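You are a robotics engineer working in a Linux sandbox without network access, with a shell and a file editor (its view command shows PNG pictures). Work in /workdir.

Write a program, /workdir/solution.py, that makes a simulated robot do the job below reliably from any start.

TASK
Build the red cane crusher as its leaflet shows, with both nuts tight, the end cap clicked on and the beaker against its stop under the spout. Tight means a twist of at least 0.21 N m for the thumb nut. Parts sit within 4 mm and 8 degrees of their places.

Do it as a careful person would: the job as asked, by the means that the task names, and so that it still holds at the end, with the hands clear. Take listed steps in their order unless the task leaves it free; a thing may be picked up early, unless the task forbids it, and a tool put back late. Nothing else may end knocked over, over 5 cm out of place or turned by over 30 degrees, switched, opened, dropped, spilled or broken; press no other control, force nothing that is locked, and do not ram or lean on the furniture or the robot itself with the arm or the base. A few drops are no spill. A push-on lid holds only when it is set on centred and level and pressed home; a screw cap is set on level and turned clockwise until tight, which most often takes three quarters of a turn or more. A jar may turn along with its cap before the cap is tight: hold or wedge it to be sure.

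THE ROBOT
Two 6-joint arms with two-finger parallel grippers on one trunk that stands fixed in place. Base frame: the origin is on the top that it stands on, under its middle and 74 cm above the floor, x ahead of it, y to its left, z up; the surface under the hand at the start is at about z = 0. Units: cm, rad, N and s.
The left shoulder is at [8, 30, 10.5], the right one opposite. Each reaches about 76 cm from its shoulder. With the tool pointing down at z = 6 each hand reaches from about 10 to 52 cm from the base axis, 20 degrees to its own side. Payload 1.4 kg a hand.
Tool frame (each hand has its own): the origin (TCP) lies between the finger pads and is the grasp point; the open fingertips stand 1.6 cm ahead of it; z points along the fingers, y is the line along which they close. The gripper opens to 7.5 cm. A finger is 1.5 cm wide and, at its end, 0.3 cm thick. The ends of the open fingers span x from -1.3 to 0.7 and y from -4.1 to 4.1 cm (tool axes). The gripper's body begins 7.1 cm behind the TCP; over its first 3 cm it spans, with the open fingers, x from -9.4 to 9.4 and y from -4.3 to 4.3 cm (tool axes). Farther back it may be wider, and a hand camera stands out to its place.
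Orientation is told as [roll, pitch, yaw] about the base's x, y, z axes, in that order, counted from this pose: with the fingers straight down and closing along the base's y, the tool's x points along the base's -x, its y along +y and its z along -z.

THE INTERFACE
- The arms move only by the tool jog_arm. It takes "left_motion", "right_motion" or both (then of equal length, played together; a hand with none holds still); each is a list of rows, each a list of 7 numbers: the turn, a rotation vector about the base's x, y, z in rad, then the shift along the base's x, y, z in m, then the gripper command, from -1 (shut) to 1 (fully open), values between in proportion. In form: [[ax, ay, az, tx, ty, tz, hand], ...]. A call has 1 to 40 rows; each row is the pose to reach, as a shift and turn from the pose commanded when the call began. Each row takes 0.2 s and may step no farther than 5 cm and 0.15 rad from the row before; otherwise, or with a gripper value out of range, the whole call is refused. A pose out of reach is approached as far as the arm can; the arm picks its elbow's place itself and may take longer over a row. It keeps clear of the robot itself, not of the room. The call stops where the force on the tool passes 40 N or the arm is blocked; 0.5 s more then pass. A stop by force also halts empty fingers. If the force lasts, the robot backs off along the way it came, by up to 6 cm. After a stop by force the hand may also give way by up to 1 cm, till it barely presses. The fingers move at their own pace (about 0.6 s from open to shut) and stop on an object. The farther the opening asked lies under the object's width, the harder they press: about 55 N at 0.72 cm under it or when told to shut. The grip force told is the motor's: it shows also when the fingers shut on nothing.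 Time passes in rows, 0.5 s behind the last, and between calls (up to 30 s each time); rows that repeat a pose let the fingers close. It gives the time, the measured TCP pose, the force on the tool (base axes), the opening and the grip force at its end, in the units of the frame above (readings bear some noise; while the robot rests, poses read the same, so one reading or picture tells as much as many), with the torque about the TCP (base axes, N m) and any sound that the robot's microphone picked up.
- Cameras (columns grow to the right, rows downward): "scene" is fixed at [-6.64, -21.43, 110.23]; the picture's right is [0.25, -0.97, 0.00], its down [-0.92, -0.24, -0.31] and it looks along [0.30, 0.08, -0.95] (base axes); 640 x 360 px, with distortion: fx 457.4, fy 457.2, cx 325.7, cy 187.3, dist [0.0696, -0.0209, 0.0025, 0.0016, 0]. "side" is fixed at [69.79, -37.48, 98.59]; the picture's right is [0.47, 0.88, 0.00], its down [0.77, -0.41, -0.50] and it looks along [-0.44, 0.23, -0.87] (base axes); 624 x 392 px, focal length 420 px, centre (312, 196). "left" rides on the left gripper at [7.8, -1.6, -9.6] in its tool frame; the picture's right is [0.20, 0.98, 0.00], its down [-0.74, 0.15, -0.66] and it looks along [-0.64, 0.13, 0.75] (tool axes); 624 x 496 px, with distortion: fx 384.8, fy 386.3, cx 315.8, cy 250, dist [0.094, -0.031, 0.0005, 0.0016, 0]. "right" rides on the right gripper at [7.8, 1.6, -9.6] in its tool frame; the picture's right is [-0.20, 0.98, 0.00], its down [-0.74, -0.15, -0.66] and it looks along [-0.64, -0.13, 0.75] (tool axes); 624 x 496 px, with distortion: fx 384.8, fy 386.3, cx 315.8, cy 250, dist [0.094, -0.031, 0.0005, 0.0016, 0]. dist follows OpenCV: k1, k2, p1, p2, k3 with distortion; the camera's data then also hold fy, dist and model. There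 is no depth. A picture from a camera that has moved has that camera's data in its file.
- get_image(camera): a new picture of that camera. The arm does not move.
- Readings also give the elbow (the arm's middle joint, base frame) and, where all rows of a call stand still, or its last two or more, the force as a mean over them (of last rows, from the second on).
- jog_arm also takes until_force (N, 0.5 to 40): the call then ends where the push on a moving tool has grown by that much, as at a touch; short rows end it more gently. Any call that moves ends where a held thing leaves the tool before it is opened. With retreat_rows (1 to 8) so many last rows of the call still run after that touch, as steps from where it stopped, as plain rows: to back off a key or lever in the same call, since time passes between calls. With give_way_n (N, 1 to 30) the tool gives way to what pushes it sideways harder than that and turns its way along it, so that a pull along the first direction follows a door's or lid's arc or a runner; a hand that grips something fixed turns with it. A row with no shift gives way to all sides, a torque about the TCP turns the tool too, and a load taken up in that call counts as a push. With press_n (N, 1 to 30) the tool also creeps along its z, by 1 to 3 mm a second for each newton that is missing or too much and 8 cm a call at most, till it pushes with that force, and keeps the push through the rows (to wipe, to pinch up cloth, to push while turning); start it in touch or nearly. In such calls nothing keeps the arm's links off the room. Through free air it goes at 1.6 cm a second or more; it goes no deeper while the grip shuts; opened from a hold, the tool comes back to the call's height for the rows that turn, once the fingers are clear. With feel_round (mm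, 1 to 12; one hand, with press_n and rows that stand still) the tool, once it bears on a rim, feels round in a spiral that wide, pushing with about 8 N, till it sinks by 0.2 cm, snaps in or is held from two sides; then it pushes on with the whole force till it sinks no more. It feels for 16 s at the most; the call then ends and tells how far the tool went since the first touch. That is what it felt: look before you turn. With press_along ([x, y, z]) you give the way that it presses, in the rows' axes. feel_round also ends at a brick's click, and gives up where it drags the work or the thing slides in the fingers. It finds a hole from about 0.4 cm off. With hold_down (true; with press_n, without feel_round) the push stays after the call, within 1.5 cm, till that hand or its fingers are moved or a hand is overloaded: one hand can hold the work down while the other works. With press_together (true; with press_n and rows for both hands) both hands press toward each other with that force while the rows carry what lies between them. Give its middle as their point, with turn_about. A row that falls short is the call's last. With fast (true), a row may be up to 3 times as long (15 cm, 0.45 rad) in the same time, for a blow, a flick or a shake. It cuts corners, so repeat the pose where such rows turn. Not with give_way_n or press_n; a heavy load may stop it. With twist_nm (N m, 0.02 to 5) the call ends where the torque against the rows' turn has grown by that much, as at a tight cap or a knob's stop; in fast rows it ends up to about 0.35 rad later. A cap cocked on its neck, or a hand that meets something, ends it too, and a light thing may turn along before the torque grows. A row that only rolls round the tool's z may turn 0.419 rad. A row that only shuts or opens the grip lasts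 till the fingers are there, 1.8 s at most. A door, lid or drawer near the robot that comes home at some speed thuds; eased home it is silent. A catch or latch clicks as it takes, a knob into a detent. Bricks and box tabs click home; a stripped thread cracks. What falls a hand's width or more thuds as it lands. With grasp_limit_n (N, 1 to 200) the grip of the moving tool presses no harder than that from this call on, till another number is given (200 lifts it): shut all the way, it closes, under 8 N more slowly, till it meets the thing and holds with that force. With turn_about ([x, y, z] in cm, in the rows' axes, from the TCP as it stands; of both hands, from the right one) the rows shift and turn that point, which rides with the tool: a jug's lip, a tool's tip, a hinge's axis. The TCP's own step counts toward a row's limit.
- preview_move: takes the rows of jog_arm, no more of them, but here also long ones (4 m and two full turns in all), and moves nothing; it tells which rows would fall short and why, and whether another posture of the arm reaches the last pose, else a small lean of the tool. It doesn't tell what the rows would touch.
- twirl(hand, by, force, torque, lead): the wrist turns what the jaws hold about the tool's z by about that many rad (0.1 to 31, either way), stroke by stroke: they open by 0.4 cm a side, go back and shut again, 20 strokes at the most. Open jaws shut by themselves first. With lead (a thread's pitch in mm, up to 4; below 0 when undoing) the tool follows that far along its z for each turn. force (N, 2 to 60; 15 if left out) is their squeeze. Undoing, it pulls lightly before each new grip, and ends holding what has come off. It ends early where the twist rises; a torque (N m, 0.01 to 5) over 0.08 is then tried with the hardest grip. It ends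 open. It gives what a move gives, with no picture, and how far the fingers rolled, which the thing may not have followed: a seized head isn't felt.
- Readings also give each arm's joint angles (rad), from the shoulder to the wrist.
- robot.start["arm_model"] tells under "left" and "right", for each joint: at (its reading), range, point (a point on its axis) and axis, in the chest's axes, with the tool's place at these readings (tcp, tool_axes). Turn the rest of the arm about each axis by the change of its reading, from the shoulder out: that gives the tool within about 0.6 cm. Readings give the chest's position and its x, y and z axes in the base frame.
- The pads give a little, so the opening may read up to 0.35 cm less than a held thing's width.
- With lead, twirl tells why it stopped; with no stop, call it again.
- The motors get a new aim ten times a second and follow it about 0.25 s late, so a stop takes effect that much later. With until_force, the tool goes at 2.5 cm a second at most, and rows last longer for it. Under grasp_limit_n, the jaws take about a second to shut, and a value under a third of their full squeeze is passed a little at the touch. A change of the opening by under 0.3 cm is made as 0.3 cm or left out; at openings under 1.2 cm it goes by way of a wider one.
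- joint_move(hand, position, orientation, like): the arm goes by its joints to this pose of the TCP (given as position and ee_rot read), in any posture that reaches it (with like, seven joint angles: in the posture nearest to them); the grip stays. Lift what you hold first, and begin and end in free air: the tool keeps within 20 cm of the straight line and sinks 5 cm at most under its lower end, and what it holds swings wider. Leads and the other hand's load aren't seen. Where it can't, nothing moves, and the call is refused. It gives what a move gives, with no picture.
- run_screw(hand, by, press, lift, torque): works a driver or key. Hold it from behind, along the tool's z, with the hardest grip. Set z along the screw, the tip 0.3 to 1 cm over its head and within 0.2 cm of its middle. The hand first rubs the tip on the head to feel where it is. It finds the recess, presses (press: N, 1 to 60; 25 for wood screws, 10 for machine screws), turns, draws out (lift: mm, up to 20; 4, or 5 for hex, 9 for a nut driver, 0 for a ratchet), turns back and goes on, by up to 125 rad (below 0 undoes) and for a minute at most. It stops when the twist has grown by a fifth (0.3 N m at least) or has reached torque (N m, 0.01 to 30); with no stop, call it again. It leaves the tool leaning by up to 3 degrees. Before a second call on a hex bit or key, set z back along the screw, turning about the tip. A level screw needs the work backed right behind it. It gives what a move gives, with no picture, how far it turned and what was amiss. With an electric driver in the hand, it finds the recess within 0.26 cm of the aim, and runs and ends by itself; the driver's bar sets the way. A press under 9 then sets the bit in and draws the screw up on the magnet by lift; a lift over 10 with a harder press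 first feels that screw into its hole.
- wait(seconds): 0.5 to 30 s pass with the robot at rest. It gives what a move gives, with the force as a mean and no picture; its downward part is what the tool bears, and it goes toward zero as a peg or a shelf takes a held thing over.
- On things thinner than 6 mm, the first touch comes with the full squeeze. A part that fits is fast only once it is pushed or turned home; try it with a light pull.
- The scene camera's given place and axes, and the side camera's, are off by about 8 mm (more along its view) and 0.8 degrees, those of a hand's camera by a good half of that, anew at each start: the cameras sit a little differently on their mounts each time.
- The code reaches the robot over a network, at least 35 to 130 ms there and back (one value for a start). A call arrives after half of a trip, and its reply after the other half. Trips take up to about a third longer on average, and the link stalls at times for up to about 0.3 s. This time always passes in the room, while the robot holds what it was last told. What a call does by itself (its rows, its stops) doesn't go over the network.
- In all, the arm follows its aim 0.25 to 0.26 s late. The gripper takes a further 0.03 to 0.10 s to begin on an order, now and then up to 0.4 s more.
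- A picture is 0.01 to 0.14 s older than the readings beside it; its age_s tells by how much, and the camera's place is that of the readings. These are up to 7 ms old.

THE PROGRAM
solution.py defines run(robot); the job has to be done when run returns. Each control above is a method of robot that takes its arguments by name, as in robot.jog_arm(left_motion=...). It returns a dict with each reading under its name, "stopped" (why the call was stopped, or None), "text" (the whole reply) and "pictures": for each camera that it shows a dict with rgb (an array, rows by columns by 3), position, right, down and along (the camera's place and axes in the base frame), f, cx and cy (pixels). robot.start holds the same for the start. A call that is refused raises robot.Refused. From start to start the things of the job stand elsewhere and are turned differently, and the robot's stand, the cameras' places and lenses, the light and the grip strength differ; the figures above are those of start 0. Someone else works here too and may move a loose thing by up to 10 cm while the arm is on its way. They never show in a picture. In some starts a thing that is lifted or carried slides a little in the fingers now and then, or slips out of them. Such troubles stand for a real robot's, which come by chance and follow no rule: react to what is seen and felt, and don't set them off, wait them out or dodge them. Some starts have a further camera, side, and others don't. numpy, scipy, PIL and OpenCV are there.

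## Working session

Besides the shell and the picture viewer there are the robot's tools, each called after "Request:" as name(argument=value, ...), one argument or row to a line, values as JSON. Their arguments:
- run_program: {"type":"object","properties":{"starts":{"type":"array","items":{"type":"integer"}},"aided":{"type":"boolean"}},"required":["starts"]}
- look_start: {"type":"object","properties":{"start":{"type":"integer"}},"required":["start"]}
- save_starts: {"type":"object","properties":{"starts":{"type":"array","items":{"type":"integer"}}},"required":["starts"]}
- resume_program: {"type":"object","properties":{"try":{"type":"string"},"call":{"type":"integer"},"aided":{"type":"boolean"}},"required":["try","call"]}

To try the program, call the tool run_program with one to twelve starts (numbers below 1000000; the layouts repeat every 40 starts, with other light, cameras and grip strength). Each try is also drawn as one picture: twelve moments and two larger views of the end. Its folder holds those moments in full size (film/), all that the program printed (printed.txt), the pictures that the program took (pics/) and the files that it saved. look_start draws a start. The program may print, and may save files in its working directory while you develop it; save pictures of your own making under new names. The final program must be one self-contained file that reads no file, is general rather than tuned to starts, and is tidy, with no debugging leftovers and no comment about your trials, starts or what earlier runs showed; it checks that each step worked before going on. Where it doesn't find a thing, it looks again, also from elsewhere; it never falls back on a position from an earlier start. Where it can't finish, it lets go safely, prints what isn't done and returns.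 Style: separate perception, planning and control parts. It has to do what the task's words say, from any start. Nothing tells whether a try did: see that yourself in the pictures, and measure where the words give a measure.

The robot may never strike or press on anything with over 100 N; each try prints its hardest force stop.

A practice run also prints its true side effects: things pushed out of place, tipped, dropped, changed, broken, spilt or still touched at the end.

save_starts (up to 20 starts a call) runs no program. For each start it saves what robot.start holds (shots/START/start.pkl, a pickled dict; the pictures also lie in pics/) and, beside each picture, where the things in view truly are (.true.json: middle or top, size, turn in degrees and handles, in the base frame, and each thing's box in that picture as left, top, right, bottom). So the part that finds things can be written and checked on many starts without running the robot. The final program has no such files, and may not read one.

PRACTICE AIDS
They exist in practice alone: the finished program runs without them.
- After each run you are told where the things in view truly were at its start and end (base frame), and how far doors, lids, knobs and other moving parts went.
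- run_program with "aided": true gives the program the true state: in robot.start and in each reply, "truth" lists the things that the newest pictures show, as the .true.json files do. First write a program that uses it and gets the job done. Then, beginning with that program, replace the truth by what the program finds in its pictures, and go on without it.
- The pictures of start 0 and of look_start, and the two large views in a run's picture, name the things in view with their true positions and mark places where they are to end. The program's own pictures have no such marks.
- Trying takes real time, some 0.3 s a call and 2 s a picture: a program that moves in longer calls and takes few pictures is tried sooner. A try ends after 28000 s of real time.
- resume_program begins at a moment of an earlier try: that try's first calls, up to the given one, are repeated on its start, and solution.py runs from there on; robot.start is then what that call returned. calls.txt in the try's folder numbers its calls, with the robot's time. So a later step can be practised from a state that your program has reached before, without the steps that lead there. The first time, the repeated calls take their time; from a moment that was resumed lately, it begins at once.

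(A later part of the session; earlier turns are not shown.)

```bash
cd /workdir
ls -la --time-style=full-iso runs/ | tail -12; cat dev/lib.py | head -120
```

```text
drwxr-xr-x   4 agent agent  4096 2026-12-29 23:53:20.065890503 +0000 044_start108
drwxr-xr-x   4 agent agent  4096 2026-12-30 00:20:52.025950880 +0000 044_start109
drwxr-xr-x   4 agent agent  4096 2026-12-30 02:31:10.594236643 +0000 045_start110
drwxr-xr-x   4 agent agent  4096 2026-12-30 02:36:26.570248191 +0000 045_start111
drwxr-xr-x   4 agent agent  4096 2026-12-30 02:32:45.618240116 +0000 045_start112
drwxr-xr-x   4 agent agent  4096 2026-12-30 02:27:37.742228863 +0000 045_start113
drwxr-xr-x   4 agent agent  4096 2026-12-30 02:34:57.350244931 +0000 045_start114
drwxr-xr-x   4 agent agent  4096 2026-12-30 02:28:33.418230898 +0000 045_start115
drwxr-xr-x   4 agent agent  4096 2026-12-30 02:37:36.170250735 +0000 045_start116
drwxr-xr-x   4 agent agent  4096 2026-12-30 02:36:36.198248543 +0000 045_start117
drwxr-xr-x   4 agent agent  4096 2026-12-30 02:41:17.326258818 +0000 045_start118
drwxr-xr-x   4 agent agent  4096 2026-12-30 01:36:41.454117158 +0000 045_start119
import sys,pickle,glob,time,os
os.environ['OMP_NUM_THREADS']='1'
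sys.path.insert(0,'/workdir');sys.path.insert(0,'/workdir/tmp')
from mont import mont
from truth import truth
exec(compile(''.join(open(f).read() for f in sorted(glob.glob('/workdir/src/*.py'))),'/workdir/tmp/all.py','exec'))
open('/workdir/tmp/all.py','w').write(''.join(open(f).read() for f in sorted(glob.glob('/workdir/src/*.py'))))
cv2.setNumThreads(1)
np.set_printoptions(precision=2,suppress=True,linewidth=170)
NOM={h:Arm(h) for h in HANDS}
def rpy(e): return Rotation.from_euler('xyz',e).as_matrix()@TOOL_DOWN
def old(run):
    out=[]
    for f in sorted(glob.glob(f'/workdir/runs/{run}/p*.pkl')):
        d=pickle.load(open(f,'rb'))
        if d['cam'] in HANDS and d['tag']!='grip':
            L=d['last'];d['q']={h:NOM[h].joints_for(pose(L[h+'_position'],rpy(L[h+'_ee_rot']))) for h in HANDS};d['shot']=d['r']['pictures'][d['cam']];out.append(d)
    return out
def oldpic(d,M,cov=doubt(.12*DEG,.05)):
    h=d['cam'];B=[M[k].balls(M[k].true_joints(d['q'][k]),hand_balls(k,d['last'][k+'_opening'])) for k in HANDS]
    return Picture(d['shot'],h,d['q'][h],Frame(M[h].camera(d['q'][h])[0],cov),B)
def models(): return {h:Arm(h) for h in HANDS}
def showm(M):
    for h in HANDS: v=M[h].values;print('  ',h,'off',v[:6]/DEG,'sag',v[6:12]/DEG,'mount',v[12:15]/DEG,v[15:18],'foot',v[18:21]/DEG,v[21:])
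def loadK(s):
    D=old(f'005_start{s}')+(old(f'008_start{s}') if s!=22 else [])
    a,b,cams,sup,*_=pickle.load(open(f'/workdir/tmp/K{s}.pkl','rb'));M=models();M['left'].values=a;M['right'].values=b
    P=[oldpic(d,M) for d in D]
    for p,c,n in zip(P,cams,sup):
        if n>60: p.frame.at=c;p.frame.cov=doubt(.05*DEG,.03)
        p.n=n
    return P,M
def tri(obs):
    A=0;b=0
    for p,px in obs:
        r=unit(p.frame.at[:3,:3]@np.r_[p.slopes([px])[0],1]);m=np.eye(3)-np.outer(r,r);A=A+m;b=b+m@p.eye()
    x=np.linalg.solve(A,b);return x,max(norm(p.project(x)[0]-px) for p,px in obs)
def draw(o,size=300,pad=1.15,mark=True,r=12):
    pts,px,n,w=o.lay();c=(px.min(0)+px.max(0))/2;half=max(12,(px.max(0)-px.min(0)).max()/2*pad);k=size/2/half
    M=np.array([[-k,0,size/2+k*c[0]],[0,-k,size/2+k*c[1]]]);im=cv2.warpAffine((255*(o.picture.rgb[:,:,::-1]/255.)**0.8).astype(np.uint8),M,(size,size),flags=cv2.INTER_CUBIC)
    if mark:
        for p in px@M[:,:2].T+M[:,2]: cv2.circle(im,tuple(np.round(p*16).astype(int)),r,(255,255,0),-1,cv2.LINE_AA,4)
    return im

def survey(run,M=None):
    """pictures of a dev run, as the program would have them"""
    M=M or models();P=[]
    meta=pickle.load(open(f'/workdir/runs/{run}/meta.pkl','rb'));files=sorted(glob.glob(f'/workdir/runs/{run}/keep/*.png'));files=[f for f in files if not os.path.basename(f).startswith('000')]
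    assert len(files)==len(meta),(len(files),len(meta))
    for m,f in zip(meta,files):
        L=m['last'];q={h:NOM[h].joints_for(pose(L[h+'_position'],rpy(L[h+'_ee_rot']))) for h in HANDS}
        d=dict(cam=m['cam'],last=L,q=q,shot=dict(m['lens'],rgb=cv2.imread(f)[:,:,::-1].copy()))
        P.append(oldpic(d,M));P[-1].d=d
    return P,M
def sheet(P,cols=6,scale=.42,out='/workdir/tmp/a.png'):
    ims=[]
    for k,p in enumerate(P):
        im=np.ascontiguousarray((p if isinstance(p,np.ndarray) else p.rgb)[::-1,::-1,::-1]);cv2.putText(im,str(k),(5,45),0,1.6,(0,255,255),3);ims.append(im)
    mont(ims,cols,out,scale)
def calib(run):
    """survey pictures with their (cached) unanchored calibration"""
    P,M=survey(run);f=f'/workdir/tmp/U{run}.pkl'
    if not os.path.exists(f):
        C=Calibration(M,P);pickle.dump((M['left'].values,M['right'].values,{k:v for k,v in vars(C).items() if k not in('arms','pictures')}),open(f,'wb'));return P,M,C
    M['left'].values,M['right'].values,v=pickle.load(open(f,'rb'));C=Calibration.__new__(Calibration);vars(C).update(v,arms=M,pictures=P);C._place_cameras();return P,M,C
def reball(P,M):
    for p in P: p.place_robot([M[k].balls(M[k].true_joints(p.d['q'][k]),hand_balls(k,p.d['last'][k+'_opening'])) for k in HANDS])
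def tbase(s):
    b=[t for t in truth(s%40) if t['name']=='crusher base'][0];return b['centre'][:2],b['yaw']
def anchored(s):
    run=f'012_start{s}';P,M=survey(run)
    M['left'].values,M['right'].values,v,b=pickle.load(open(f'/workdir/tmp/A{run}.pkl','rb'));C=Calibration.__new__(Calibration);vars(C).update(v,arms=M,pictures=P);C._place_cameras();reball(P,M);return P,M,C,b
def gauge(s,b):
    c,y=tbase(s);return b@inverse(pose((*c,0))@spin(y*DEG))
def crops(P,x,n=3,half=9,size=380):
    x=np.array(x,float);c=[p for p in P if p.shows(x+np.array([[0,0,0],[2,2,0],[-2,-2,0],[2,-2,0],[-2,2,0]]),15).all()];c.sort(key=lambda p:norm(p.eye()-x));out=[]
    for p in c[:n]:
        px,d=p.project(x);k=size/2/(half*p.focal[0]/d)
        out.append(cv2.warpAffine((255*(p.rgb[:,:,::-1]/255.)**0.8).astype(np.uint8),np.array([[-k,0,size/2+k*px[0]],[0,-k,size/2+k*px[1]]]),(size,size),flags=cv2.INTER_CUBIC))
    return out+[np.zeros((size,size,3),np.uint8)]*(n-len(out))
TN={'brass bush':BUSH,'short roll':SHORT_ROLL,'long roll':LONG_ROLL,'spacer sleeve':SLEEVE,'top plate':PLATE,'gear':GEAR,'juice beaker':BEAKER,'thumb nut':NUT,'crank':CRANK,'end cap':CAP}
def unpack_scene(d):
    K={k.name:k for k in COUNTS};S=Scene(Part(BASE,Frame(d['base'],None)),d['wood'] if isinstance(d['wood'],tuple) else tuple(tuple(d['wood'][h]) for h in HANDS))
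    S.boards=[(BOARDS[k],Frame(a,None)) for k,a in d['boards']];S.stands=[(STAND,Frame(a@pose((-2.5*(k>0)*('v2' not in d),0,0)),None)) for k,a in enumerate(d['stands'])];S.clutter=[Solid(*c) for c in d['clutter']]
    S.parts=[Part(K[n],Frame(grounded(S,K[n],a),doubt(3*DEG,.2))) for n,a in d['parts']];return S
def run_truth(run):
    T={}
    for m in pickle.load(open(f'/workdir/runs/{run}/meta.pkl','rb')):
        for t in m['truth'] or []: T.setdefault((t['name'],tuple(np.round(t['centre']))),t)
    return list(T.values())
def compare(s,S,T):
    G=gauge(s,S.base.frame.at);bad=[];seen=set()
    for t in T:
        k=TN.get(t['name'])
        if k:
            c=carry(G,t['centre']);c=[(norm(p.middle()-c),np.arccos(.999999*p.frame.at[2,2])/DEG,i) for i,p in enumerate(S.parts) if p.kind is k]
            e,tl,i=min(c) if c else (99,0,-1);seen.add(i)
            if e>.8 or abs(tl-t['tilt'])>8: bad.append(f"{t['name']}@{t['centre']}/{t['tilt']:.0f}: {e:.1f},{tl:.0f}")
    return bad,[f'{p.kind.name}@{p.middle().round()}' for i,p in enumerate(S.parts) if i not in seen]
def stage1(run,n=45):
    """far pictures (calibrated), later pictures, scene without parts"""
    f=f'/workdir/tmp/F{run}.pkl';d=pickle.load(open(f'/workdir/runs/{run}/scene.pkl','rb'))
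    P,M=survey(run)
    if not os.path.exists(f):
        C=Calibration(M,P[:n]);reball(P[:n],M);S=unpack_scene(d);B=Part(BASE,Frame(find_base(P[:n]),None));C.anchor([B],(20,10,5,3,3,3,3,3,3,2.5,2.5,2))
        G=B.frame.at@inverse(S.base.frame.at);L=[Part(p.kind,Frame(G@p.frame.at,None)) for p in S.parts if p.kind is not GEAR and abs(p.frame.at[2,2])>.9999]
        C.anchor([B]+L,(3,3,2.5,2,1.6));G=S.base.frame.at@inverse(B.frame.at)
        pickle.dump([G@p.frame.at for p in P[:n]],open(f,'wb'))
    for h in HANDS: M[h].values=d['values'][h]
    for p in P: p.frame.at=M[p.hand].camera(p.read)[0];p.frame.cov=doubt(.2*DEG,.08)
    reball(P,M)
    for p,c in zip(P,pickle.load(open(f,'rb'))): p.frame.at=c;p.frame.cov=None
    S=unpack_scene(d);S.found,S.parts=S.parts,[];return P[:n],P[n:],S,M
def runpic(run,n,values,load={}):
    """a run's picture by call number, placed by calibrated arms"""
    meta=pickle.load(open(f'/workdir/runs/{run}/meta.pkl','rb'));files=sorted(glob.glob(f'/workdir/runs/{run}/keep/*.png'),key=lambda f:int(os.path.basename(f).split('_')[0]))[-len(meta):]
    k=[m['n'] for m in meta].index(n);m=meta[k];L=m['last'];M=models()
    for h in HANDS: M[h].values=values[h]
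    rd={h:NOM[h].joints_for(pose(L[h+'_position'],rpy(L[h+'_ee_rot']))) for h in HANDS};q={h:M[h].true_joints(rd[h],load.get(h,0)) for h in HANDS};h=m['cam']
    p=Picture(dict(m['lens'],rgb=cv2.imread(files[k])[:,:,::-1].copy()),h,rd[h],Frame(M[h].tool(q[h])@M[h].mount(),doubt(.2*DEG,.08)),[M[k].balls(q[k],hand_balls(k,L[k+'_opening'])) for k in HANDS])
```

```bash
cd /workdir && sed -n 120,200p dev/lib.py; cat tmp/r1.py; cat runs/045_start119/calls.txt | tr '\n' ';'; ls runs/045_start119/pics | grep png | tr '\n' ' '; cat src/j_scout.py
```

```text
    p=Picture(dict(m['lens'],rgb=cv2.imread(files[k])[:,:,::-1].copy()),h,rd[h],Frame(M[h].tool(q[h])@M[h].mount(),doubt(.2*DEG,.08)),[M[k].balls(q[k],hand_balls(k,L[k+'_opening'])) for k in HANDS])
    p.cams={k:M[k].tool(q[k])@M[k].mount() for k in HANDS};return p
def runall(run,lo=0,hi=10**6,fixed=True):
    """scene after the survey and the pictures between two calls"""
    d=pickle.load(open(f'/workdir/runs/{run}/scene.pkl','rb'));S=unpack_scene(d)
    ns=[m['n'] for m in pickle.load(open(f'/workdir/runs/{run}/meta.pkl','rb')) if lo<=m['n']<=hi];P=[]
    for n in ns:
        p=runpic(run,n,d['values']);p.n=n;P.append(p)
    return S,P
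def truth_in(run,S,name):
    s=int(run.split('start')[1])%40;G=gauge(s,S.base.frame.at)
    return [(carry(G,t['centre']),t['tilt'],t['yaw']) for t in pickle.load(open(f'/workdir/runs/{run}/meta.pkl','rb')) and run_truth(run) if name in t['name']]
def ck_scene(f):
    """scene and arm values of a checkpoint"""
    st=pickle.load(open(glob.glob('/workdir/runs/'+f+'*.pkl')[0],'rb'));K={k.name:k for k in COUNTS};S=unpack_scene(st)
    S.parts=[Part(K[n],Frame(a,c,S.base.frame if k is not None else None),None if k is None else SEATS[k]) for n,a,c,k in st['full']];return S,st['values']
def pics45(run,n=45):
    meta=pickle.load(open(f'/workdir/runs/{run}/meta.pkl','rb'));files=sorted(glob.glob(f'/workdir/runs/{run}/keep/*.png'),key=lambda f:int(os.path.basename(f).split('_')[0]))[-len(meta):]
    M=models();P=[]
    for m,f in list(zip(meta,files))[:n]:
        L=m['last'];q={h:NOM[h].joints_for(pose(L[h+'_position'],rpy(L[h+'_ee_rot']))) for h in HANDS}
        d=dict(cam=m['cam'],last=L,q=q,shot=dict(m['lens'],rgb=cv2.imread(f)[:,:,::-1].copy()));P.append(oldpic(d,M,doubt(.2*DEG,.08)));P[-1].d=d;P[-1].n=m['n']
    return P,M
def loadG(run):
    """calibrated survey pictures and the scene without parts (tmp/q6.py)"""
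    d=pickle.load(open(f'/workdir/tmp/H{run}.pkl','rb'));P,M=pics45(run)
    for h in HANDS: M[h].values=d['values'][h]
    for p in P: p.frame.at=M[p.hand].camera(p.read)[0]
    reball(P,M)
    for p,c in zip(P,d['cams']): p.frame.at=c;p.frame.cov=None
    return unpack_scene(d),P,M

def final_pics(run,lo=1,hi=10**6,M=None,cov=doubt(.2*DEG,.08)):
    """pictures of a run of the final program (no meta): joints from the camera's pose"""
    import json
    M=M or models();cam=lambda j:pose(j['position'],Rotation.from_matrix(np.c_[j['right'],j['down'],j['along']]).as_matrix())
    meta=pickle.load(open('/workdir/runs/043_start81/meta.pkl','rb'));mount={}
    for h in HANDS:
        m=[m for m in meta if m['cam']==h][0];L=m['last'];mount[h]=inverse(pose(L[h+'_position'],rpy(L[h+'_ee_rot'])))@cam(m['lens'])
    P=[]
    for f in sorted(glob.glob(f'/workdir/runs/{run}/pics/*.png'),key=lambda f:int(os.path.basename(f).split('_')[0])):
        n,h=os.path.basename(f)[:-4].split('_');n=int(n)
        if lo<=n<=hi and h in HANDS:
            j=json.load(open(f[:-3]+'json'));q={h:NOM[h].joints_for(cam(j)@inverse(mount[h])),OTHER[h]:PARK}
            d=dict(cam=h,last={k+'_opening':7.5 for k in HANDS},q=q,shot=dict(j,rgb=cv2.imread(f)[:,:,::-1].copy()));P.append(oldpic(d,M,cov));P[-1].d=d;P[-1].n=n
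    return P,M
def final_survey(run,n=45):
    """calibrated survey pictures and the scene with the base, cached"""
    P,M=final_pics(run,1,125);P=P[:n];f=f'/workdir/tmp/V{run}.pkl'
    if not os.path.exists(f):
        C=Calibration(M,P);reball(P,M);B=Part(BASE,Frame(find_base(P),None));C.anchor([B],(20,10,5,3,3,3,3,3,3,2.5,2.5,2))
        pickle.dump(({h:M[h].values for h in HANDS},[p.frame.at for p in P],B.frame.at,C.points[C.sure]),open(f,'wb'))
    v,cams,b,pts=pickle.load(open(f,'rb'))
    for h in HANDS: M[h].values=v[h]
    for p in P: p.frame.at=M[p.hand].camera(p.read)[0]
    reball(P,M)
    for p,c in zip(P,cams): p.frame.at=c;p.frame.cov=None
    return Scene(Part(BASE,Frame(b,None)),wood_hues(P)),P,M,pts
exec(open('/workdir/dev/lib.py').read())
log=lambda *a:print(*[np.round(x,2) if isinstance(x,(np.ndarray,float)) else x for x in a],flush=True)
run=sys.argv[1];t0=time.time();S,P,M,pts=final_survey(run);print(len(P),'base',S.base.frame.at[:3,3],yaw_of(S.base.frame.at)/DEG,time.time()-t0)
find_fixtures(S,P,pts)
for sh,f in S.boards: print('board',f.at[:3,3],yaw_of(f.at)/DEG)
for c in S.clutter: print('clutter',c.at[:3,3],yaw_of(c.at)/DEG,c.half)
d=dict(v2=1,values={h:M[h].values for h in HANDS},base=S.base.frame.at,wood=S.wood,boards=[(1 if len(sh.fine)>1 else -1,fr.at) for sh,fr in S.boards],stands=[fr.at for _,fr in S.stands],clutter=[(c.at,c.half,c.round) for c in S.clutter],parts=[])
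pickle.dump(d,open(f'/workdir/tmp/W{run}.pkl','wb'))
sp=find_plain_parts(S,P,(3,60),S.base.frame.at[1,3]+np.array([-58,62]))
print([k.name for k in S.missing()]);print([(s,p.round(1)) for s,p in sp if s=='red'],time.time()-t0)
1 2.0 s jog_arm;2 4.0 s jog_arm;3 7.6 s jog_arm;4 12.6 s jog_arm;5 12.7 s get_image;6 16.1 s jog_arm;7 16.1 s get_image;8 21.4 s jog_arm;9 21.4 s get_image;10 24.5 s jog_arm;11 24.5 s get_image;12 28.2 s jog_arm;13 28.3 s get_image;14 30.7 s jog_arm;15 30.8 s get_image;16 32.8 s jog_arm;17 32.9 s get_image;18 37.7 s jog_arm;19 37.8 s get_image;20 42.1 s jog_arm;21 42.2 s get_image;22 44.6 s jog_arm;23 44.7 s get_image;24 49.8 s jog_arm;25 49.9 s get_image;26 52.4 s jog_arm;27 52.5 s get_image;28 57.7 s jog_arm;29 57.8 s get_image;30 59.6 s jog_arm;31 59.7 s get_image;32 63.0 s jog_arm;33 63.0 s get_image;34 67.9 s jog_arm;35 68.9 s jog_arm;36 69.0 s get_image;37 72.2 s jog_arm;38 72.3 s get_image;39 74.7 s jog_arm;40 74.8 s get_image;41 77.0 s jog_arm;42 78.0 s jog_arm;43 78.0 s get_image;44 86.5 s jog_arm;45 86.6 s get_image;46 88.4 s jog_arm;47 88.5 s get_image;48 95.1 s jog_arm;49 96.0 s jog_arm;50 96.1 s get_image;51 104.6 s jog_arm;52 104.6 s get_image;53 113.3 s jog_arm;54 115.2 s jog_arm;55 120.0 s jog_arm;56 120.1 s get_image;57 123.7 s jog_arm;58 123.8 s get_image;59 125.8 s jog_arm;60 125.9 s get_image;61 127.1 s jog_arm;62 127.2 s get_image;63 129.2 s jog_arm;64 129.2 s get_image;65 130.5 s jog_arm;66 130.5 s get_image;67 132.9 s jog_arm;68 133.0 s get_image;69 135.8 s jog_arm;70 135.9 s get_image;71 138.5 s jog_arm;72 138.6 s get_image;73 141.0 s jog_arm;74 141.1 s get_image;75 144.4 s jog_arm;76 144.4 s get_image;77 148.7 s jog_arm;78 148.8 s get_image;79 153.6 s jog_arm;80 153.7 s get_image;81 157.5 s jog_arm;82 157.5 s get_image;83 159.6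 s jog_arm;84 159.6 s get_image;85 161.9 s jog_arm;86 161.9 s get_image;87 163.2 s jog_arm;88 163.2 s get_image;89 166.9 s jog_arm;90 167.9 s jog_arm;91 167.9 s get_image;92 170.0 s jog_arm;93 170.0 s get_image;94 171.3 s jog_arm;95 171.3 s get_image;96 176.2 s jog_arm;97 176.3 s get_image;98 180.8 s jog_arm;99 181.8 s jog_arm;100 181.9 s get_image;000_left.png 000_right.png 000_scene.png 000_side.png 007_right.png 009_right.png 012_right.png 014_right.png 017_right.png 019_right.png 021_right.png 024_right.png 026_right.png 029_right.png 032_right.png 034_right.png 037_right.png 039_right.png 042_right.png 046_right.png 048_right.png 051_right.png 054_right.png 057_right.png 059_right.png 063_right.png 066_right.png 072_left.png 074_left.png 076_left.png 079_left.png 081_left.png 083_left.png 085_left.png 088_left.png 090_left.png 092_left.png 095_left.png 097_left.png 100_left.png 102_left.png 104_left.png 107_left.png 109_left.png 112_left.png 114_left.png 117_left.png 119_left.png 123_left.png def cells(xs, ys, z=2.0):
    """Points over a part of the table, but for the robot's feet."""
    points = Chart(xs, ys, 3.0).points(z).reshape(-1, 3)
    return points[np.min([norm(points[:, :2] - foot) for foot in ((0, 0), (6, 30), (6, -30))], 0) > 6]


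class Scout(Hands):
    """Looks round with the hands' cameras till it knows where everything is."""

    def look(self, hand, *wishes, tries=300):
        """Takes pictures for wishes, each told as points, number of views, distances and earlier pictures."""
        if hand in self.held:
            return []
        space, lens, screens, pictures = self.space(hand), self.drive.lenses[hand], self.scene.screens(), []
        views = [q for points, count, distances, earlier in wishes
                 for q in plan_views(space, lens, points, count, distances, self.rng, screens, earlier, tries)]
        for q in in_short_order(self.drive.joints(hand), views):
            with contextlib.suppress(Trouble):
                self.go(hand, q, FULL_OPENING)
                pictures.append(self.picture(hand))
        return pictures

    def survey(self):
        """Calibrates the arms and finds the base, the fixtures and the parts."""
        for hand in HANDS:
            across = heading(np.pi / 2 - SIDE[hand] * self.drive.joints(hand)[0])
            self.drive.reach(hand, nudged(self.drive.tool(hand), np.r_[-0.45 * across, -2, 0, 13]), 10.0)
        pictures, scene = [], self.scene
        for turn in range(3):
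            try:
                self.sweep(pictures, ("right", "left") if turn % 2 == 0 else ("left", "right"))
                calibration = self.calibrate(pictures)
                break
            except SETBACKS:
                if turn == 2:
                    raise
        find_fixtures(scene, pictures, calibration.points[calibration.sure])
        self.unseen, spots = [], find_plain_parts(scene, pictures, *self.table())
        level = [part for part in scene.parts if part.kind is not GEAR and abs(part.frame.at[2, 2]) > 0.9999]
        for part in level:
            part.frame.at = grounded(scene, part.kind, part.frame.at, 0.6)
        calibration.anchor([scene.base] + level, (6, 5, 4, 4, 4, 3, 3, 3, 2.5, 2, 1.6))
        self.examine(spots, pictures)
        if scene.missing():
            self.search(*self.table(), pictures)

    def sweep(self, pictures, order):
        """Adds pictures from high up, by each hand in turn, of the base, the leaflet and that hand's side."""
        self.park(order[1])
        pictures += self.look(order[0], (cells((18, 42), (-25, 36), 8.0), 4, (36, 55), ()))
        x, y = find_tray(pictures)[:2, 3]
        leaflet = np.array([(50 + z / 2, y + along, z) for along in range(-4, 30, 5) for z in (3, 10, 17, 24)])
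        for hand in order:
            count, side = (14, (y - 2, y + 61)) if hand == "left" else (11, (y - 56, y + 12))
            self.park(OTHER[hand])
            pictures += self.look(hand, (cells((x - 7, x + 7), (y - 8, y + 8), 8.0), 4, (24, 48), ()),
                                  (leaflet, 4, (26, 55), ()), (cells((5, 57), side), count, (26, 48), pictures),
                                  tries=500)

    def calibrate(self, pictures):
        calibration = Calibration(self.arms, pictures)
        for picture in pictures:
            postures = {picture.hand: self.arms[picture.hand].true_joints(picture.read), OTHER[picture.hand]: PARK}
            picture.place_robot([self.arms[h].balls(q, hand_balls(h, FULL_OPENING)) for h, q in postures.items()])
        base = Part(BASE, Frame(find_base(pictures), None))
        calibration.anchor([base], (20, 10, 5, 3, 3, 3, 3, 3, 3, 2.5, 2.5, 2))
        self.scene.base, self.scene.wood = base, wood_hues(pictures)
        for picture in pictures:
            picture.frame.cov = None
        return calibration

    def beware(self, spots=None):
        """Keeps the hands over whatever may stand unseen, anywhere or at the given spots."""
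        tall = ({*ROLLS} & {*self.scene.missing()} if spots is None
                else any(sign == "thick" and kinds_at(self.scene, sign, spot) for sign, spot in spots))
        self.floor = 15.0 if tall else 8.0

    def close_views(self, spot, pictures, count):
        """Adds to the pictures till so many show a spot from near by; returns those that do."""
        screens, near = self.scene.screens(), self.floor + 8
        points = spot + np.r_[2.5 * heading(np.arange(5) * 2 * np.pi / 5), [Z]]

        def good():
            return [picture for picture in pictures if norm(picture.eye() - spot) < near + 12
                    and picture.shows(points, 15).mean() > 0.8
                    and unhidden(points, picture.eye(), screens).mean() > 0.6]

        for hand, enough in zip(sorted(HANDS, key=lambda h: -SIDE[h] * spot[1]), (count, 2)):
            if len(good()) < enough:
                if norm(self.drive.balls(OTHER[hand])[0] - spot).min() < 25:
                    self.park(OTHER[hand])
                pictures += self.look(hand, (points, count - len(good()), (near, near + 10), good()), tries=150)
        return good()

    def inspect(self, spot, kinds, pictures, count=3):
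        """Finds out from close views which of the kinds lies at a spot."""
        views = self.close_views(spot, pictures, count)
        views += [each for each in best_views(pictures, spot, 2.0, 3, self.scene.screens()) if each not in views]
        match = identify(self.scene, views, spot, kinds, True)
        if match.fit < 0.85:
            match = max(match, identify(self.scene, views, spot, kinds, False))
        log("inspect", spot, len(pictures), len(views), match.part and match.part.kind.name, match.evidence, match.fit)
        return match

    def examine(self, spots, pictures, most=20):
        """Inspects spots at which missing parts may lie; the doubtful ones last and twice."""
        scene, tried, doubtful = self.scene, [], []
        for sign, spot in spots:
            self.beware(spots)
            kinds = [kind for kind in kinds_at(scene, sign, spot)
                     if all(norm(spot - at) > 1.6 or kind not in those for at, those in tried)]
            if kinds and len(tried) < most:
                tried.append((spot, kinds))
                match = self.inspect(spot, kinds, pictures)
                if match.fit > 0.55:
                    little, much = (130, 175) if match.part.kind.shape.size > 4 else (60, 145)
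                    loose = 0.86 if by_a_foot(match.part.middle()) else 0.7
                    if not (accept(scene, match, 0.86, little) or accept(scene, match, loose, much)):
                        doubtful.append(match)
        for match in sorted(doubtful, reverse=True):
            if has_room(scene, match.part) and not by_a_foot(match.part.middle()):
                kinds = [kind for kind in scene.missing() if match.part.kind.signs[0] in kind.signs]
                match = self.inspect(match.part.middle(), kinds, pictures, 5)
                if not accept(scene, match, 0.68, 60):
                    accept(scene, match, 0.55, 200)
        self.floor = 0.0

    def search(self, xs, ys, pictures, on_crusher=False):
        """Looks over a zone afresh for the missing parts."""
        self.beware()
        points = cells(xs, ys)
        for hand in HANDS:
            mine = points[SIDE[hand] * (points[:, 1] - self.scene.base.frame.at[1, 3] / 2) > -4]
            if len(mine) > len(points) / 4:
                self.park(OTHER[hand])
                pictures += self.look(hand, (mine, min(4 + len(mine) // 40, 12), (25, 42), pictures))
        self.examine(find_plain_parts(self.scene, pictures, xs, ys, on_crusher), pictures)

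    def retrieve(self, needed):
        """Seeks a lost part where it was last known and round there; a kind that is needed, all over the table."""
        scene, pictures = self.scene, []
        if self.last_seen:
            (kind, (x, y, _)), self.last_seen = self.last_seen, None
            self.examine([(kind.signs[0], np.r_[x, y, scene.ground(np.r_[x, y, 0]) + 1.2])], pictures)
            if kind in scene.missing():
                self.search((max(x - 15, 0), x + 15), (y - 15, y + 15), pictures, True)
            if kind in scene.missing():
                self.search(*self.table(), pictures, True)
        elif not scene.loose(needed):
            self.search(*self.table(), pictures, True)

    def view(self, thing, distances, count=2):
        """Fresh pictures of a thing, by the nearer hand if it is free."""
        middle, pictures = thing.middle(), []
        points = middle + 1.15 * (carry(thing.frame.world(), thing.kind.corners[::3]) - middle)
        for hand in sorted(HANDS, key=lambda each: -SIDE[each] * middle[1]):
            if len(pictures) < count and hand not in self.held:
                self.park(OTHER[hand])
                pictures += self.look(hand, (points, count, distances, ()), tries=150)
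        return pictures

    def check_base(self):
        """Looks whether the base stands where it did, and finds it if it does not."""
        base, before = self.scene.base, self.scene.base.frame.at
        pictures = self.view(base, (30, 45))
        if pictures and find_crusher(self.scene, pictures)[base][0] < 0.42:
            base.frame.at = before
            find_base_again(self.scene, self.view(base, (38, 52), 5))

    def table(self):
        """The spans of x and y in which parts may lie."""
        return (3, 60), self.scene.base.frame.at[1, 3] + np.array([-58, 62])
```

View /workdir/runs/045_start119/film.png

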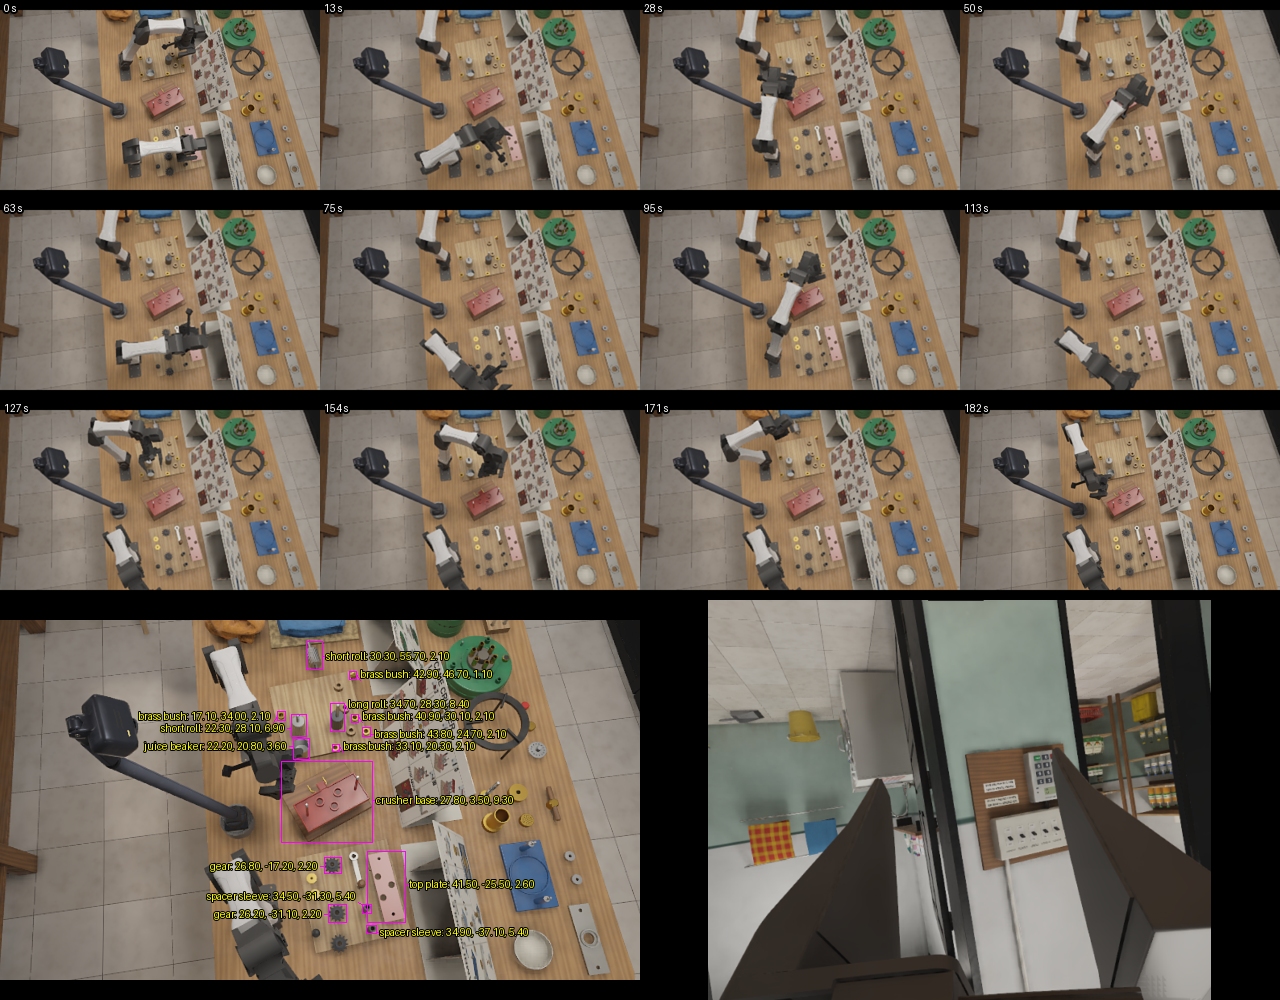

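```bash
cd /workdir && cat > tmp/s1.py <<'E'
exec(open('/workdir/dev/lib.py').read())
import resource,faulthandler
faulthandler.enable()
log=lambda *a:print(*[np.round(x,2) if isinstance(x,(np.ndarray,float)) else x for x in a],flush=True)
run=sys.argv[1];t0=time.time()
def st(n): print(n,round(time.time()-t0),'s',resource.getrusage(resource.RUSAGE_SELF).ru_maxrss//1024,'MB',flush=True)
P,M=final_pics(run,1,125);P=P[:45];st('load %d'%len(P))
C=Calibration(M,P);st('calib');reball(P,M);B=Part(BASE,Frame(find_base(P),None));st('base');C.anchor([B],(20,10,5,3,3,3,3,3,3,2.5,2.5,2));st('anchor')
S=Scene(B,wood_hues(P))
for p in P: p.frame.cov=None
find_fixtures(S,P,C.points[C.sure]);st('fixtures')
sp=find_plain_parts(S,P,(3,60),S.base.frame.at[1,3]+np.array([-58,62]));st('plain')
level=[p for p in S.parts if p.kind is not GEAR and abs(p.frame.at[2,2])>.9999]
for p in level: p.frame.at=grounded(S,p.kind,p.frame.at,.6)
C.anchor([B]+level,(6,5,4,4,4,3,3,3,2.5,2,1.6));st('anchor2')
print([k.name for k in S.missing()],len(sp))
E
(timeout 550 python3 tmp/s1.py 045_start119 > tmp/s1_119.txt 2>&1 &) ; timeout 550 python3 tmp/s1.py 045_start110 > tmp/s1_110.txt 2>&1; sleep 20; cat tmp/s1_119.txt tmp/s1_110.txt; free -m; cat /sys/fs/cgroup/memory.max /sys/fs/cgroup/memory.peak /sys/fs/cgroup/memory.events 2>/dev/null; nproc
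```

```text
load 45 1 s 138 MB
calib 22 s 230 MB
base 26 s 317 MB
anchor 30 s 443 MB
card 721 699.73
stand [49.94 12.52] 1.3 0.81 from [49.55 12.24] 1.0
stand [68.88 59.23] 179.9 0.77 from [49.   58.25] 0.0
stand [ 68.47 -34.89] -180.0 0.71 from [ 49.   -34.25] 0.0
fixtures 37 s 443 MB
ok thumb nut [ 20.52 -20.58   1.95] 227 1.22 0
ok thumb nut [ 20.89 -25.37   1.95] 227 1.24 0
ok bush [17.65 33.78  2.03] 141 0.98 0
ok bush [44.32 24.4   2.03] 166 0.99 0
ok bush [41.45 29.85  2.03] 82 0.75 0
ok bush [16.88 21.37  2.03] 153 1.01 0
ok bush [33.56 20.04  2.03] 177 1.01 0
ok gear [ 26.48 -31.37   2.2 ] 261 0.78 0
ok gear [ 27.11 -17.39   2.2 ] 269 0.77 0
ok sleeve [ 34.74 -31.6    5.35] 206 1.11 0
ok sleeve [ 35.14 -37.44   5.35] 181 1.07 0
ok gear [ 25.9  -39.88   2.2 ] 219 0.76 0
ok top plate [ 41.78 -25.85   2.6 ] 773 1.11 0
ok short roll [22.87 28.13  6.83] 227 0.83 0
ok long roll [35.21 28.08  8.38] 379 1.09 0
ok beaker [22.7  20.63  3.58] 393 1.02 0
plain 64 s 443 MB
anchor2 76 s 611 MB
['bush', 'short roll', 'crank', 'end cap'] 81
load 45 1 s 139 MB
calib 20 s 230 MB
base 24 s 325 MB
anchor 27 s 428 MB
card 738 715.27
stand [48.5  16.72] -2.35 0.73 from [48.05 13.09] -2.5
stand [67.82 60.11] -179.93 0.68 from [48.   59.01] 0.0
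stand [ 68.15 -34.18] -179.65 0.78 from [ 48.5  -33.99] 0.0
fixtures 34 s 428 MB
ok thumb nut [ 18.02 -19.61   1.94] 199 1.19 0
ok bush [42.77 30.3   2.04] 183 1.06 0
ok bush [42.95 15.98  0.85] 142 0.88 180
ok bush [37.54 21.2   2.04] 181 1.03 0
ok bush [23.11 39.64  2.04] 244 1.05 0
ok bush [34.56 35.58  2.04] 231 1.1 0
ok bush [35.   43.2   2.04] 175 1.02 0
ok top plate [ 38.4  -29.73   2.59] 821 1.02 0
ok sleeve [ 30.46 -40.02   5.34] 161 1.01 0
ok beaker [27.22 23.22  3.59] 354 1.0 0
ok short roll [42.66 46.09  6.84] 256 0.9 0
ok end cap [ 16.74 -42.05   1.84] 76 0.98 0
ok sleeve [ 30.54 -34.58   5.34] 194 1.01 0
plain 66 s 428 MB
anchor2 78 s 569 MB
['long roll', 'short roll', 'thumb nut', 'gear', 'crank'] 84
               total        used        free      shared  buff/cache   available
Mem:            3984         422        3351          13         486        3562
Swap:              0           0           0
2
```

View /workdir/runs/045_start117/film.png

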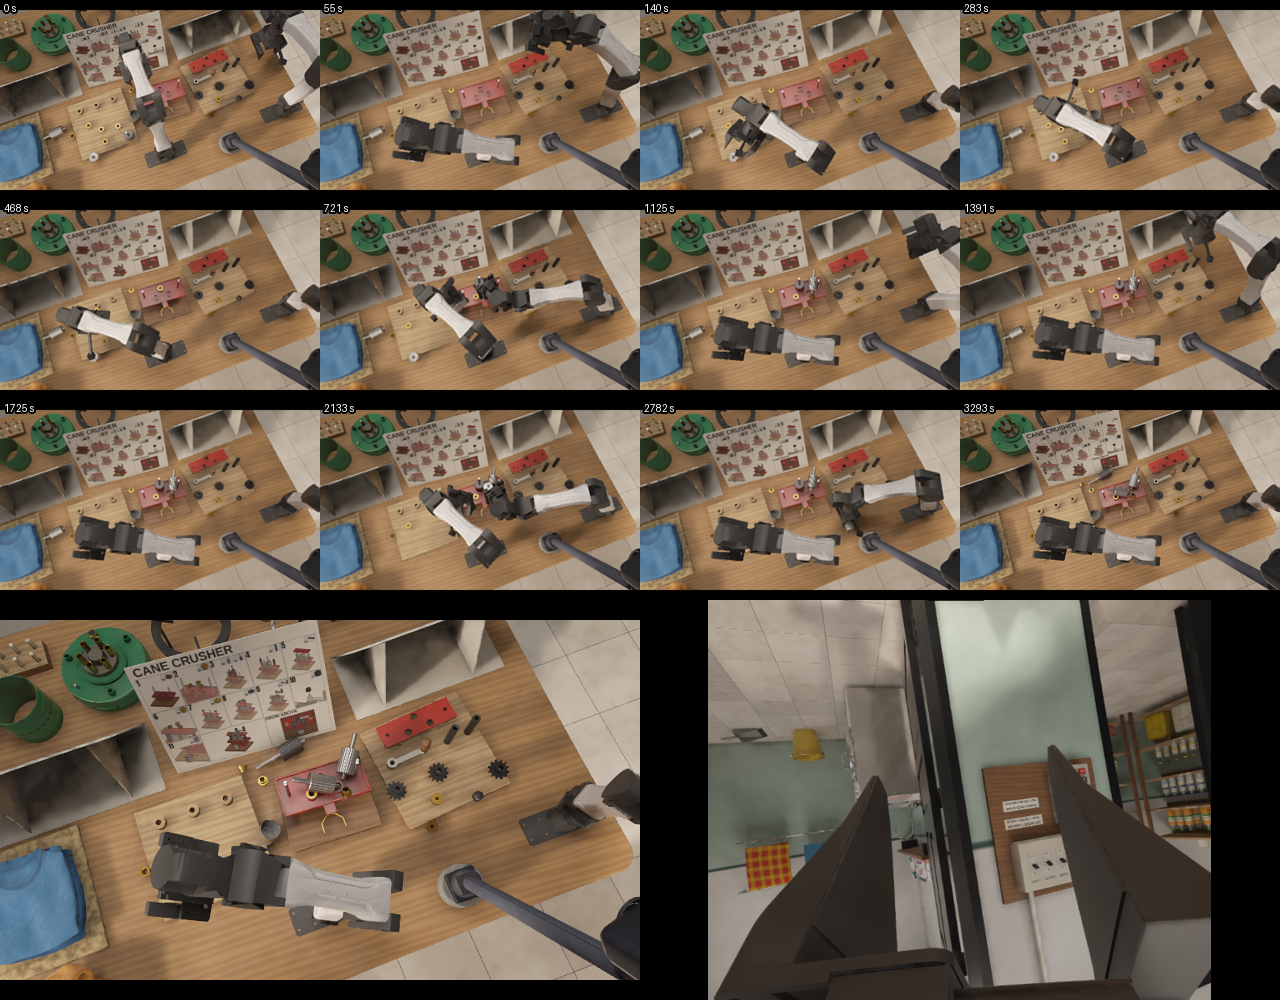

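```bash
cd /workdir && cat src/l_build.py; ls runs/045_start117/pics | grep png | wc -l; ls runs/045_start117/pics | grep png | sort -n | tail -1; cat dev/fp.py
```

```text
# ======================================================================================================================
# Control: the job
# ======================================================================================================================

class Builder(Worker):
    """Works through the leaflet's steps, checks each, and sets right what goes wrong."""

    def __init__(self, robot):
        super().__init__(robot)
        self.done, self.leg, self.misses = 0, None, 0
        self.turns_left, self.aligned = 8, False

    def build(self):
        self.survey()
        self.place_base()
        for seat in SEATS:
            self.persist(seat)
            self.done += 1

    def place_base(self):
        """Shifts the base a little if the beaker's place on it is out of both hands' reach."""
        home = self.scene.base.frame.at[:3, 3].copy()
        for _ in range(3):
            goal = place_for_base(self.arms, self.scene, home)
            if norm((goal - self.scene.base.frame.at)[:3, 3]) < 0.5:
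                return
            with contextlib.suppress(*SETBACKS):
                self.slide_base(goal)
            self.recover(SEATS[0])

    def slide_base(self, goal):
        """Draws the base along the table by one of its sockets, as if by a soft spring that is stretched by and by."""
        drive, base, start = self.drive, self.scene.base, self.scene.base.frame.at
        length, way = norm((goal - start)[:2, 3]), unit((goal - start)[:3, 3] * [1, 1, 0])
        leg = Handling(self.arms, self.scene, base).guiding_leg([start, goal], way)
        log("SLIDE", leg.hand, length * way, (start @ leg.hold)[:3, 2])
        self.close_on(leg)
        hand, grasp, gone = leg.hand, drive.tool(leg.hand), 0.0
        try:
            for stretch in np.arange(2, 16, 0.3):
                drive.push[hand] = min(1.7 * (stretch - gone), 17) * way + 4 * Z
                stopped = drive.play(hand, [self.arms[hand].joints_for(shifted(grasp, (gone + 0.1) * way))] * 2)
                gone = (drive.tool(hand) - grasp)[:3, 3] @ way
                log("slide", drive.push[hand] @ way, step_between(grasp, drive.tool(hand)) * [57, 57, 57, 1, 1, 1], drive.readings[hand + "_ft_force"])
                if stopped or gone > length + 0.1:
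                    break
        finally:
            base.frame = Frame(shifted(base.frame.at, gone * way), None)
            drive.relax(hand)
            drive.fingers(hand, min(drive.opening(hand) + 1.2, FULL_OPENING))
        self.withdraw(hand)
        find_base_again(self.scene, self.view(base, (38, 52), 5))

    def persist(self, seat, patience=15):
        """Does a seat's step, again and again if need be."""
        while True:
            try:
                self.complete(seat)
                break
            except SETBACKS as trouble:
                log("TROUBLE", trouble)
                patience -= 5 if isinstance(trouble, Lost) else 1
                if patience <= 0:
                    raise
                self.recover(seat)
        for arm in self.arms.values():
            arm.start_afresh()

    def complete(self, seat):
        if seat.kind is CAP and not self.scene.fitted(CRANK_SEAT):
            self.complete(CRANK_SEAT)
        self.fill(seat)
        part = self.scene.fitted(seat)
        if seat.kind is NUT:
            Screwing(self, part).tighten()
        if seat.kind in (CRANK, CAP):
            self.align_crank()
        if seat.kind is CAP and not self.drive.snapped():
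            part.loosen(part.frame.world())
            raise Trouble("the end cap is not clicked on")

    def fill(self, seat):
        """Gets a part into a seat, by way of the table where no one hold will do."""
        for _ in range(7):
            if self.scene.fitted(seat):
                return
            if not self.held:
                leg = self.choose_leg(seat)
                log("LEG", SEATS.index(seat), leg.part.kind.name, leg.hand, leg.part.middle(), np.arctan2(-leg.hold[2, 0], -leg.hold[2, 2]) / DEG, leg.grip.point, leg.rest is not None, leg.drag, leg.effort)
                self.leg, self.misses = leg, 0
                self.pick(leg)
            (hand, part), = self.held.items()
            if part.kind is not seat.kind:
                self.put_aside(hand)
            elif self.leg.drag is not None:
                self.let_go(hand)
                self.withdraw(hand)
            elif self.misses % 3 == 2 or self.leg.grip.slack:
                self.put_aside(hand)
            elif self.leg.rest:
                self.put(hand, [self.leg.rest])
            elif self.leg.then:
                log("PASS", self.leg.then.hand, self.leg.then.grip.point, np.arctan2(-self.leg.then.hold[2, 0], -self.leg.then.hold[2, 2]) / DEG)
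                self.hand_over(self.leg.then)
                self.leg, self.misses = self.leg.then, 0
            else:
                Fitting(self, hand, seat).insert()
                self.confirm(part)
        raise Trouble(f"the {seat.kind.name} does not get to its seat")

    def choose_leg(self, seat):
        """The first leg towards a seat. If there is none, one of the parts for it is to be looked at afresh; if that
        does not help, the arms may come nearer to the robot's body, from which the robot itself keeps them."""
        self.retrieve(seat.kind)
        for part in [part for part in self.scene.parts if part.absences > 1 and not part.seat]:
            log("ABSENT", part.kind.name, part.middle())
            self.forget(part)
            self.retrieve(part.kind)
        try:
            return plan_leg(self.arms, self.scene, seat)
        except Trouble:
            for part in self.scene.loose(seat.kind)[:1]:
                self.forget(part)
                for arm in self.arms.values():
                    arm.shy[BODY] = max(arm.shy[BODY] - 0.6 * (self.misses > 1), -1.2)
            raise

    def confirm(self, part):
        """Checks that a part sits in its seat. If it does not, it counts as loose or as lost."""
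        scene, seat = self.scene, part.seat

        def look_closely():
            self.check_base()
            part.sit(seat, scene.base)
            return find_in_seat(scene, part, self.view(part, (17, 28), 3))

        at = None if part.kind is PLATE else find_in_seat(scene, part, [self.picture(hand) for hand in HANDS])
        if at is None or not sits_well(seat, at):
            at = look_closely()
        if at is None:
            self.forget(part)
            self.retrieve(part.kind)
            if part.kind not in scene.missing():
                raise Trouble(f"the {part.kind.name} has fallen from its seat")
            scene.parts.append(part)
            at = look_closely()
        if at is None:
            self.forget(part)
            raise Lost(f"the {part.kind.name} is not to be seen in its seat")
        part.loosen(scene.base.frame.at @ at)
        if not sits_well(seat, at):
            raise Trouble(f"the {part.kind.name} does not sit well")
        part.sit(seat, scene.base, 0.25)

    def look_in(self, seat):
        """Looks whether a part that has gone astray has fallen into its seat."""
        scene, part = self.scene, Part(seat.kind, Frame(self.scene.base.frame.at, None))
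        part.sit(seat, scene.base)
        scene.parts.append(part)
        try:
            at = find_in_seat(scene, part, self.view(part, (17, 28), 3), 0.55)
        finally:
            scene.parts.remove(part)
        if at is not None:
            scene.parts.append(part)
            self.last_seen = None
            self.confirm(part)

    def align_crank(self):
        """Turns the crank if it does not point as the leaflet shows."""
        scene, crank = self.scene, self.scene.fitted(CRANK_SEAT)
        while True:
            at, seat = find_in_seat(scene, crank, self.view(crank, (22, 34))), crank.seat
            self.aligned = at is not None and abs(yaw_of(at)) < 3.5 * DEG
            if self.aligned or not self.turns_left:
                return
            self.turns_left -= 1
            if at is not None:
                turn = np.clip(-yaw_of(at), -0.8, 0.8)
                turns = turn_about(carry(scene.base.frame.at, seat.place), rot_about(Z, np.linspace(0, turn, 12)))
                leg = Handling(self.arms, scene, crank).guiding_leg(turns[[0, 6, -1]] @ crank.frame.world())
                log("TURN", turn / DEG, leg.hand, leg.grip.point)
                self.take(leg)
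                try:
                    self.drive.play(leg.hand, self.arms[leg.hand].joints_for(turns @ self.drive.tool(leg.hand)))
                finally:
                    self.let_go(leg.hand).sit(seat, scene.base, 0.5)
                self.withdraw(leg.hand)

    def recover(self, seat):
        """Takes stock after a step that failed."""
        if self.tried:
            self.arms[self.tried[0]].failed_in.append(self.tried[1])
        self.tried, self.misses, self.floor = None, self.misses + 1, 0.0
        for hand in HANDS:
            with contextlib.suppress(*SETBACKS):
                if hand in self.held and not self.holds(hand):
                    self.forget(self.let_go(hand))
                self.withdraw(hand)
        with contextlib.suppress(*SETBACKS):
            self.check_base()
            if seat.kind in self.scene.missing() and not (self.held or self.scene.fitted(seat)):
                self.look_in(seat)
            if seat.kind is CAP and self.scene.fitted(CRANK_SEAT) and not self.scene.fitted(seat):
                self.confirm(self.scene.fitted(CRANK_SEAT))

    def leave(self):
        """Sets down what is held and takes the hands clear."""
        for hand in HANDS * 4:
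            with contextlib.suppress(*SETBACKS):
                if hand in self.held and not self.holds(hand):
                    self.forget(self.let_go(hand))
                if hand in self.held:
                    self.put_aside(hand)
            with contextlib.suppress(*SETBACKS):
                self.park(hand)


def run(robot):
    builder = Builder(robot)
    try:
        builder.build()
    except SETBACKS as trouble:
        print(f"Stopped: {trouble}. Not done:", ", ".join(seat.kind.name for seat in SEATS[builder.done:]))
    else:
        if not builder.aligned:
            print("Not done: the crank is not seen to point as the leaflet shows.")
    finally:
        builder.leave()
500
1357_left.png
# pictures of a final run by file number range: dev/fp.py RUN lo hi [step] [scale] [cols]
import sys,glob,os,json,cv2,numpy as np
sys.path.insert(0,'/workdir')
from mont import mont
run,lo,hi=sys.argv[1],int(sys.argv[2]),int(sys.argv[3]);step=int(sys.argv[4]) if len(sys.argv)>4 else 1
sc=float(sys.argv[5]) if len(sys.argv)>5 else .4;cols=int(sys.argv[6]) if len(sys.argv)>6 else 6
F=sorted(glob.glob(f'/workdir/runs/{run}/pics/*.png'),key=lambda f:int(os.path.basename(f).split('_')[0]))
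F=[f for f in F if lo<=int(os.path.basename(f).split('_')[0])<=hi][::step];ims=[]
for f in F:
    im=np.ascontiguousarray(cv2.imread(f)[::-1,::-1]);j=json.load(open(f[:-3]+'json'))
    cv2.putText(im,os.path.basename(f)[:-4]+' '+str(np.round(j['position']).astype(int)),(5,40),0,1.2,(0,255,255),3);ims.append(im)
mont(ims,cols,'/workdir/tmp/a.png',sc)
```

```bash
cd /workdir && (python3 tmp/r1.py 045_start117 > tmp/r1_117.txt 2>&1 &); python3 dev/fp.py 045_start117 280 560 3 0.33 8; ls runs/045_start117/film
```

```text
00_0s.png
01_55s.png
02_140s.png
03_283s.png
04_468s.png
05_721s.png
06_1125s.png
07_1391s.png
08_1725s.png
09_2133s.png
10_2782s.png
11_3293s.png
```

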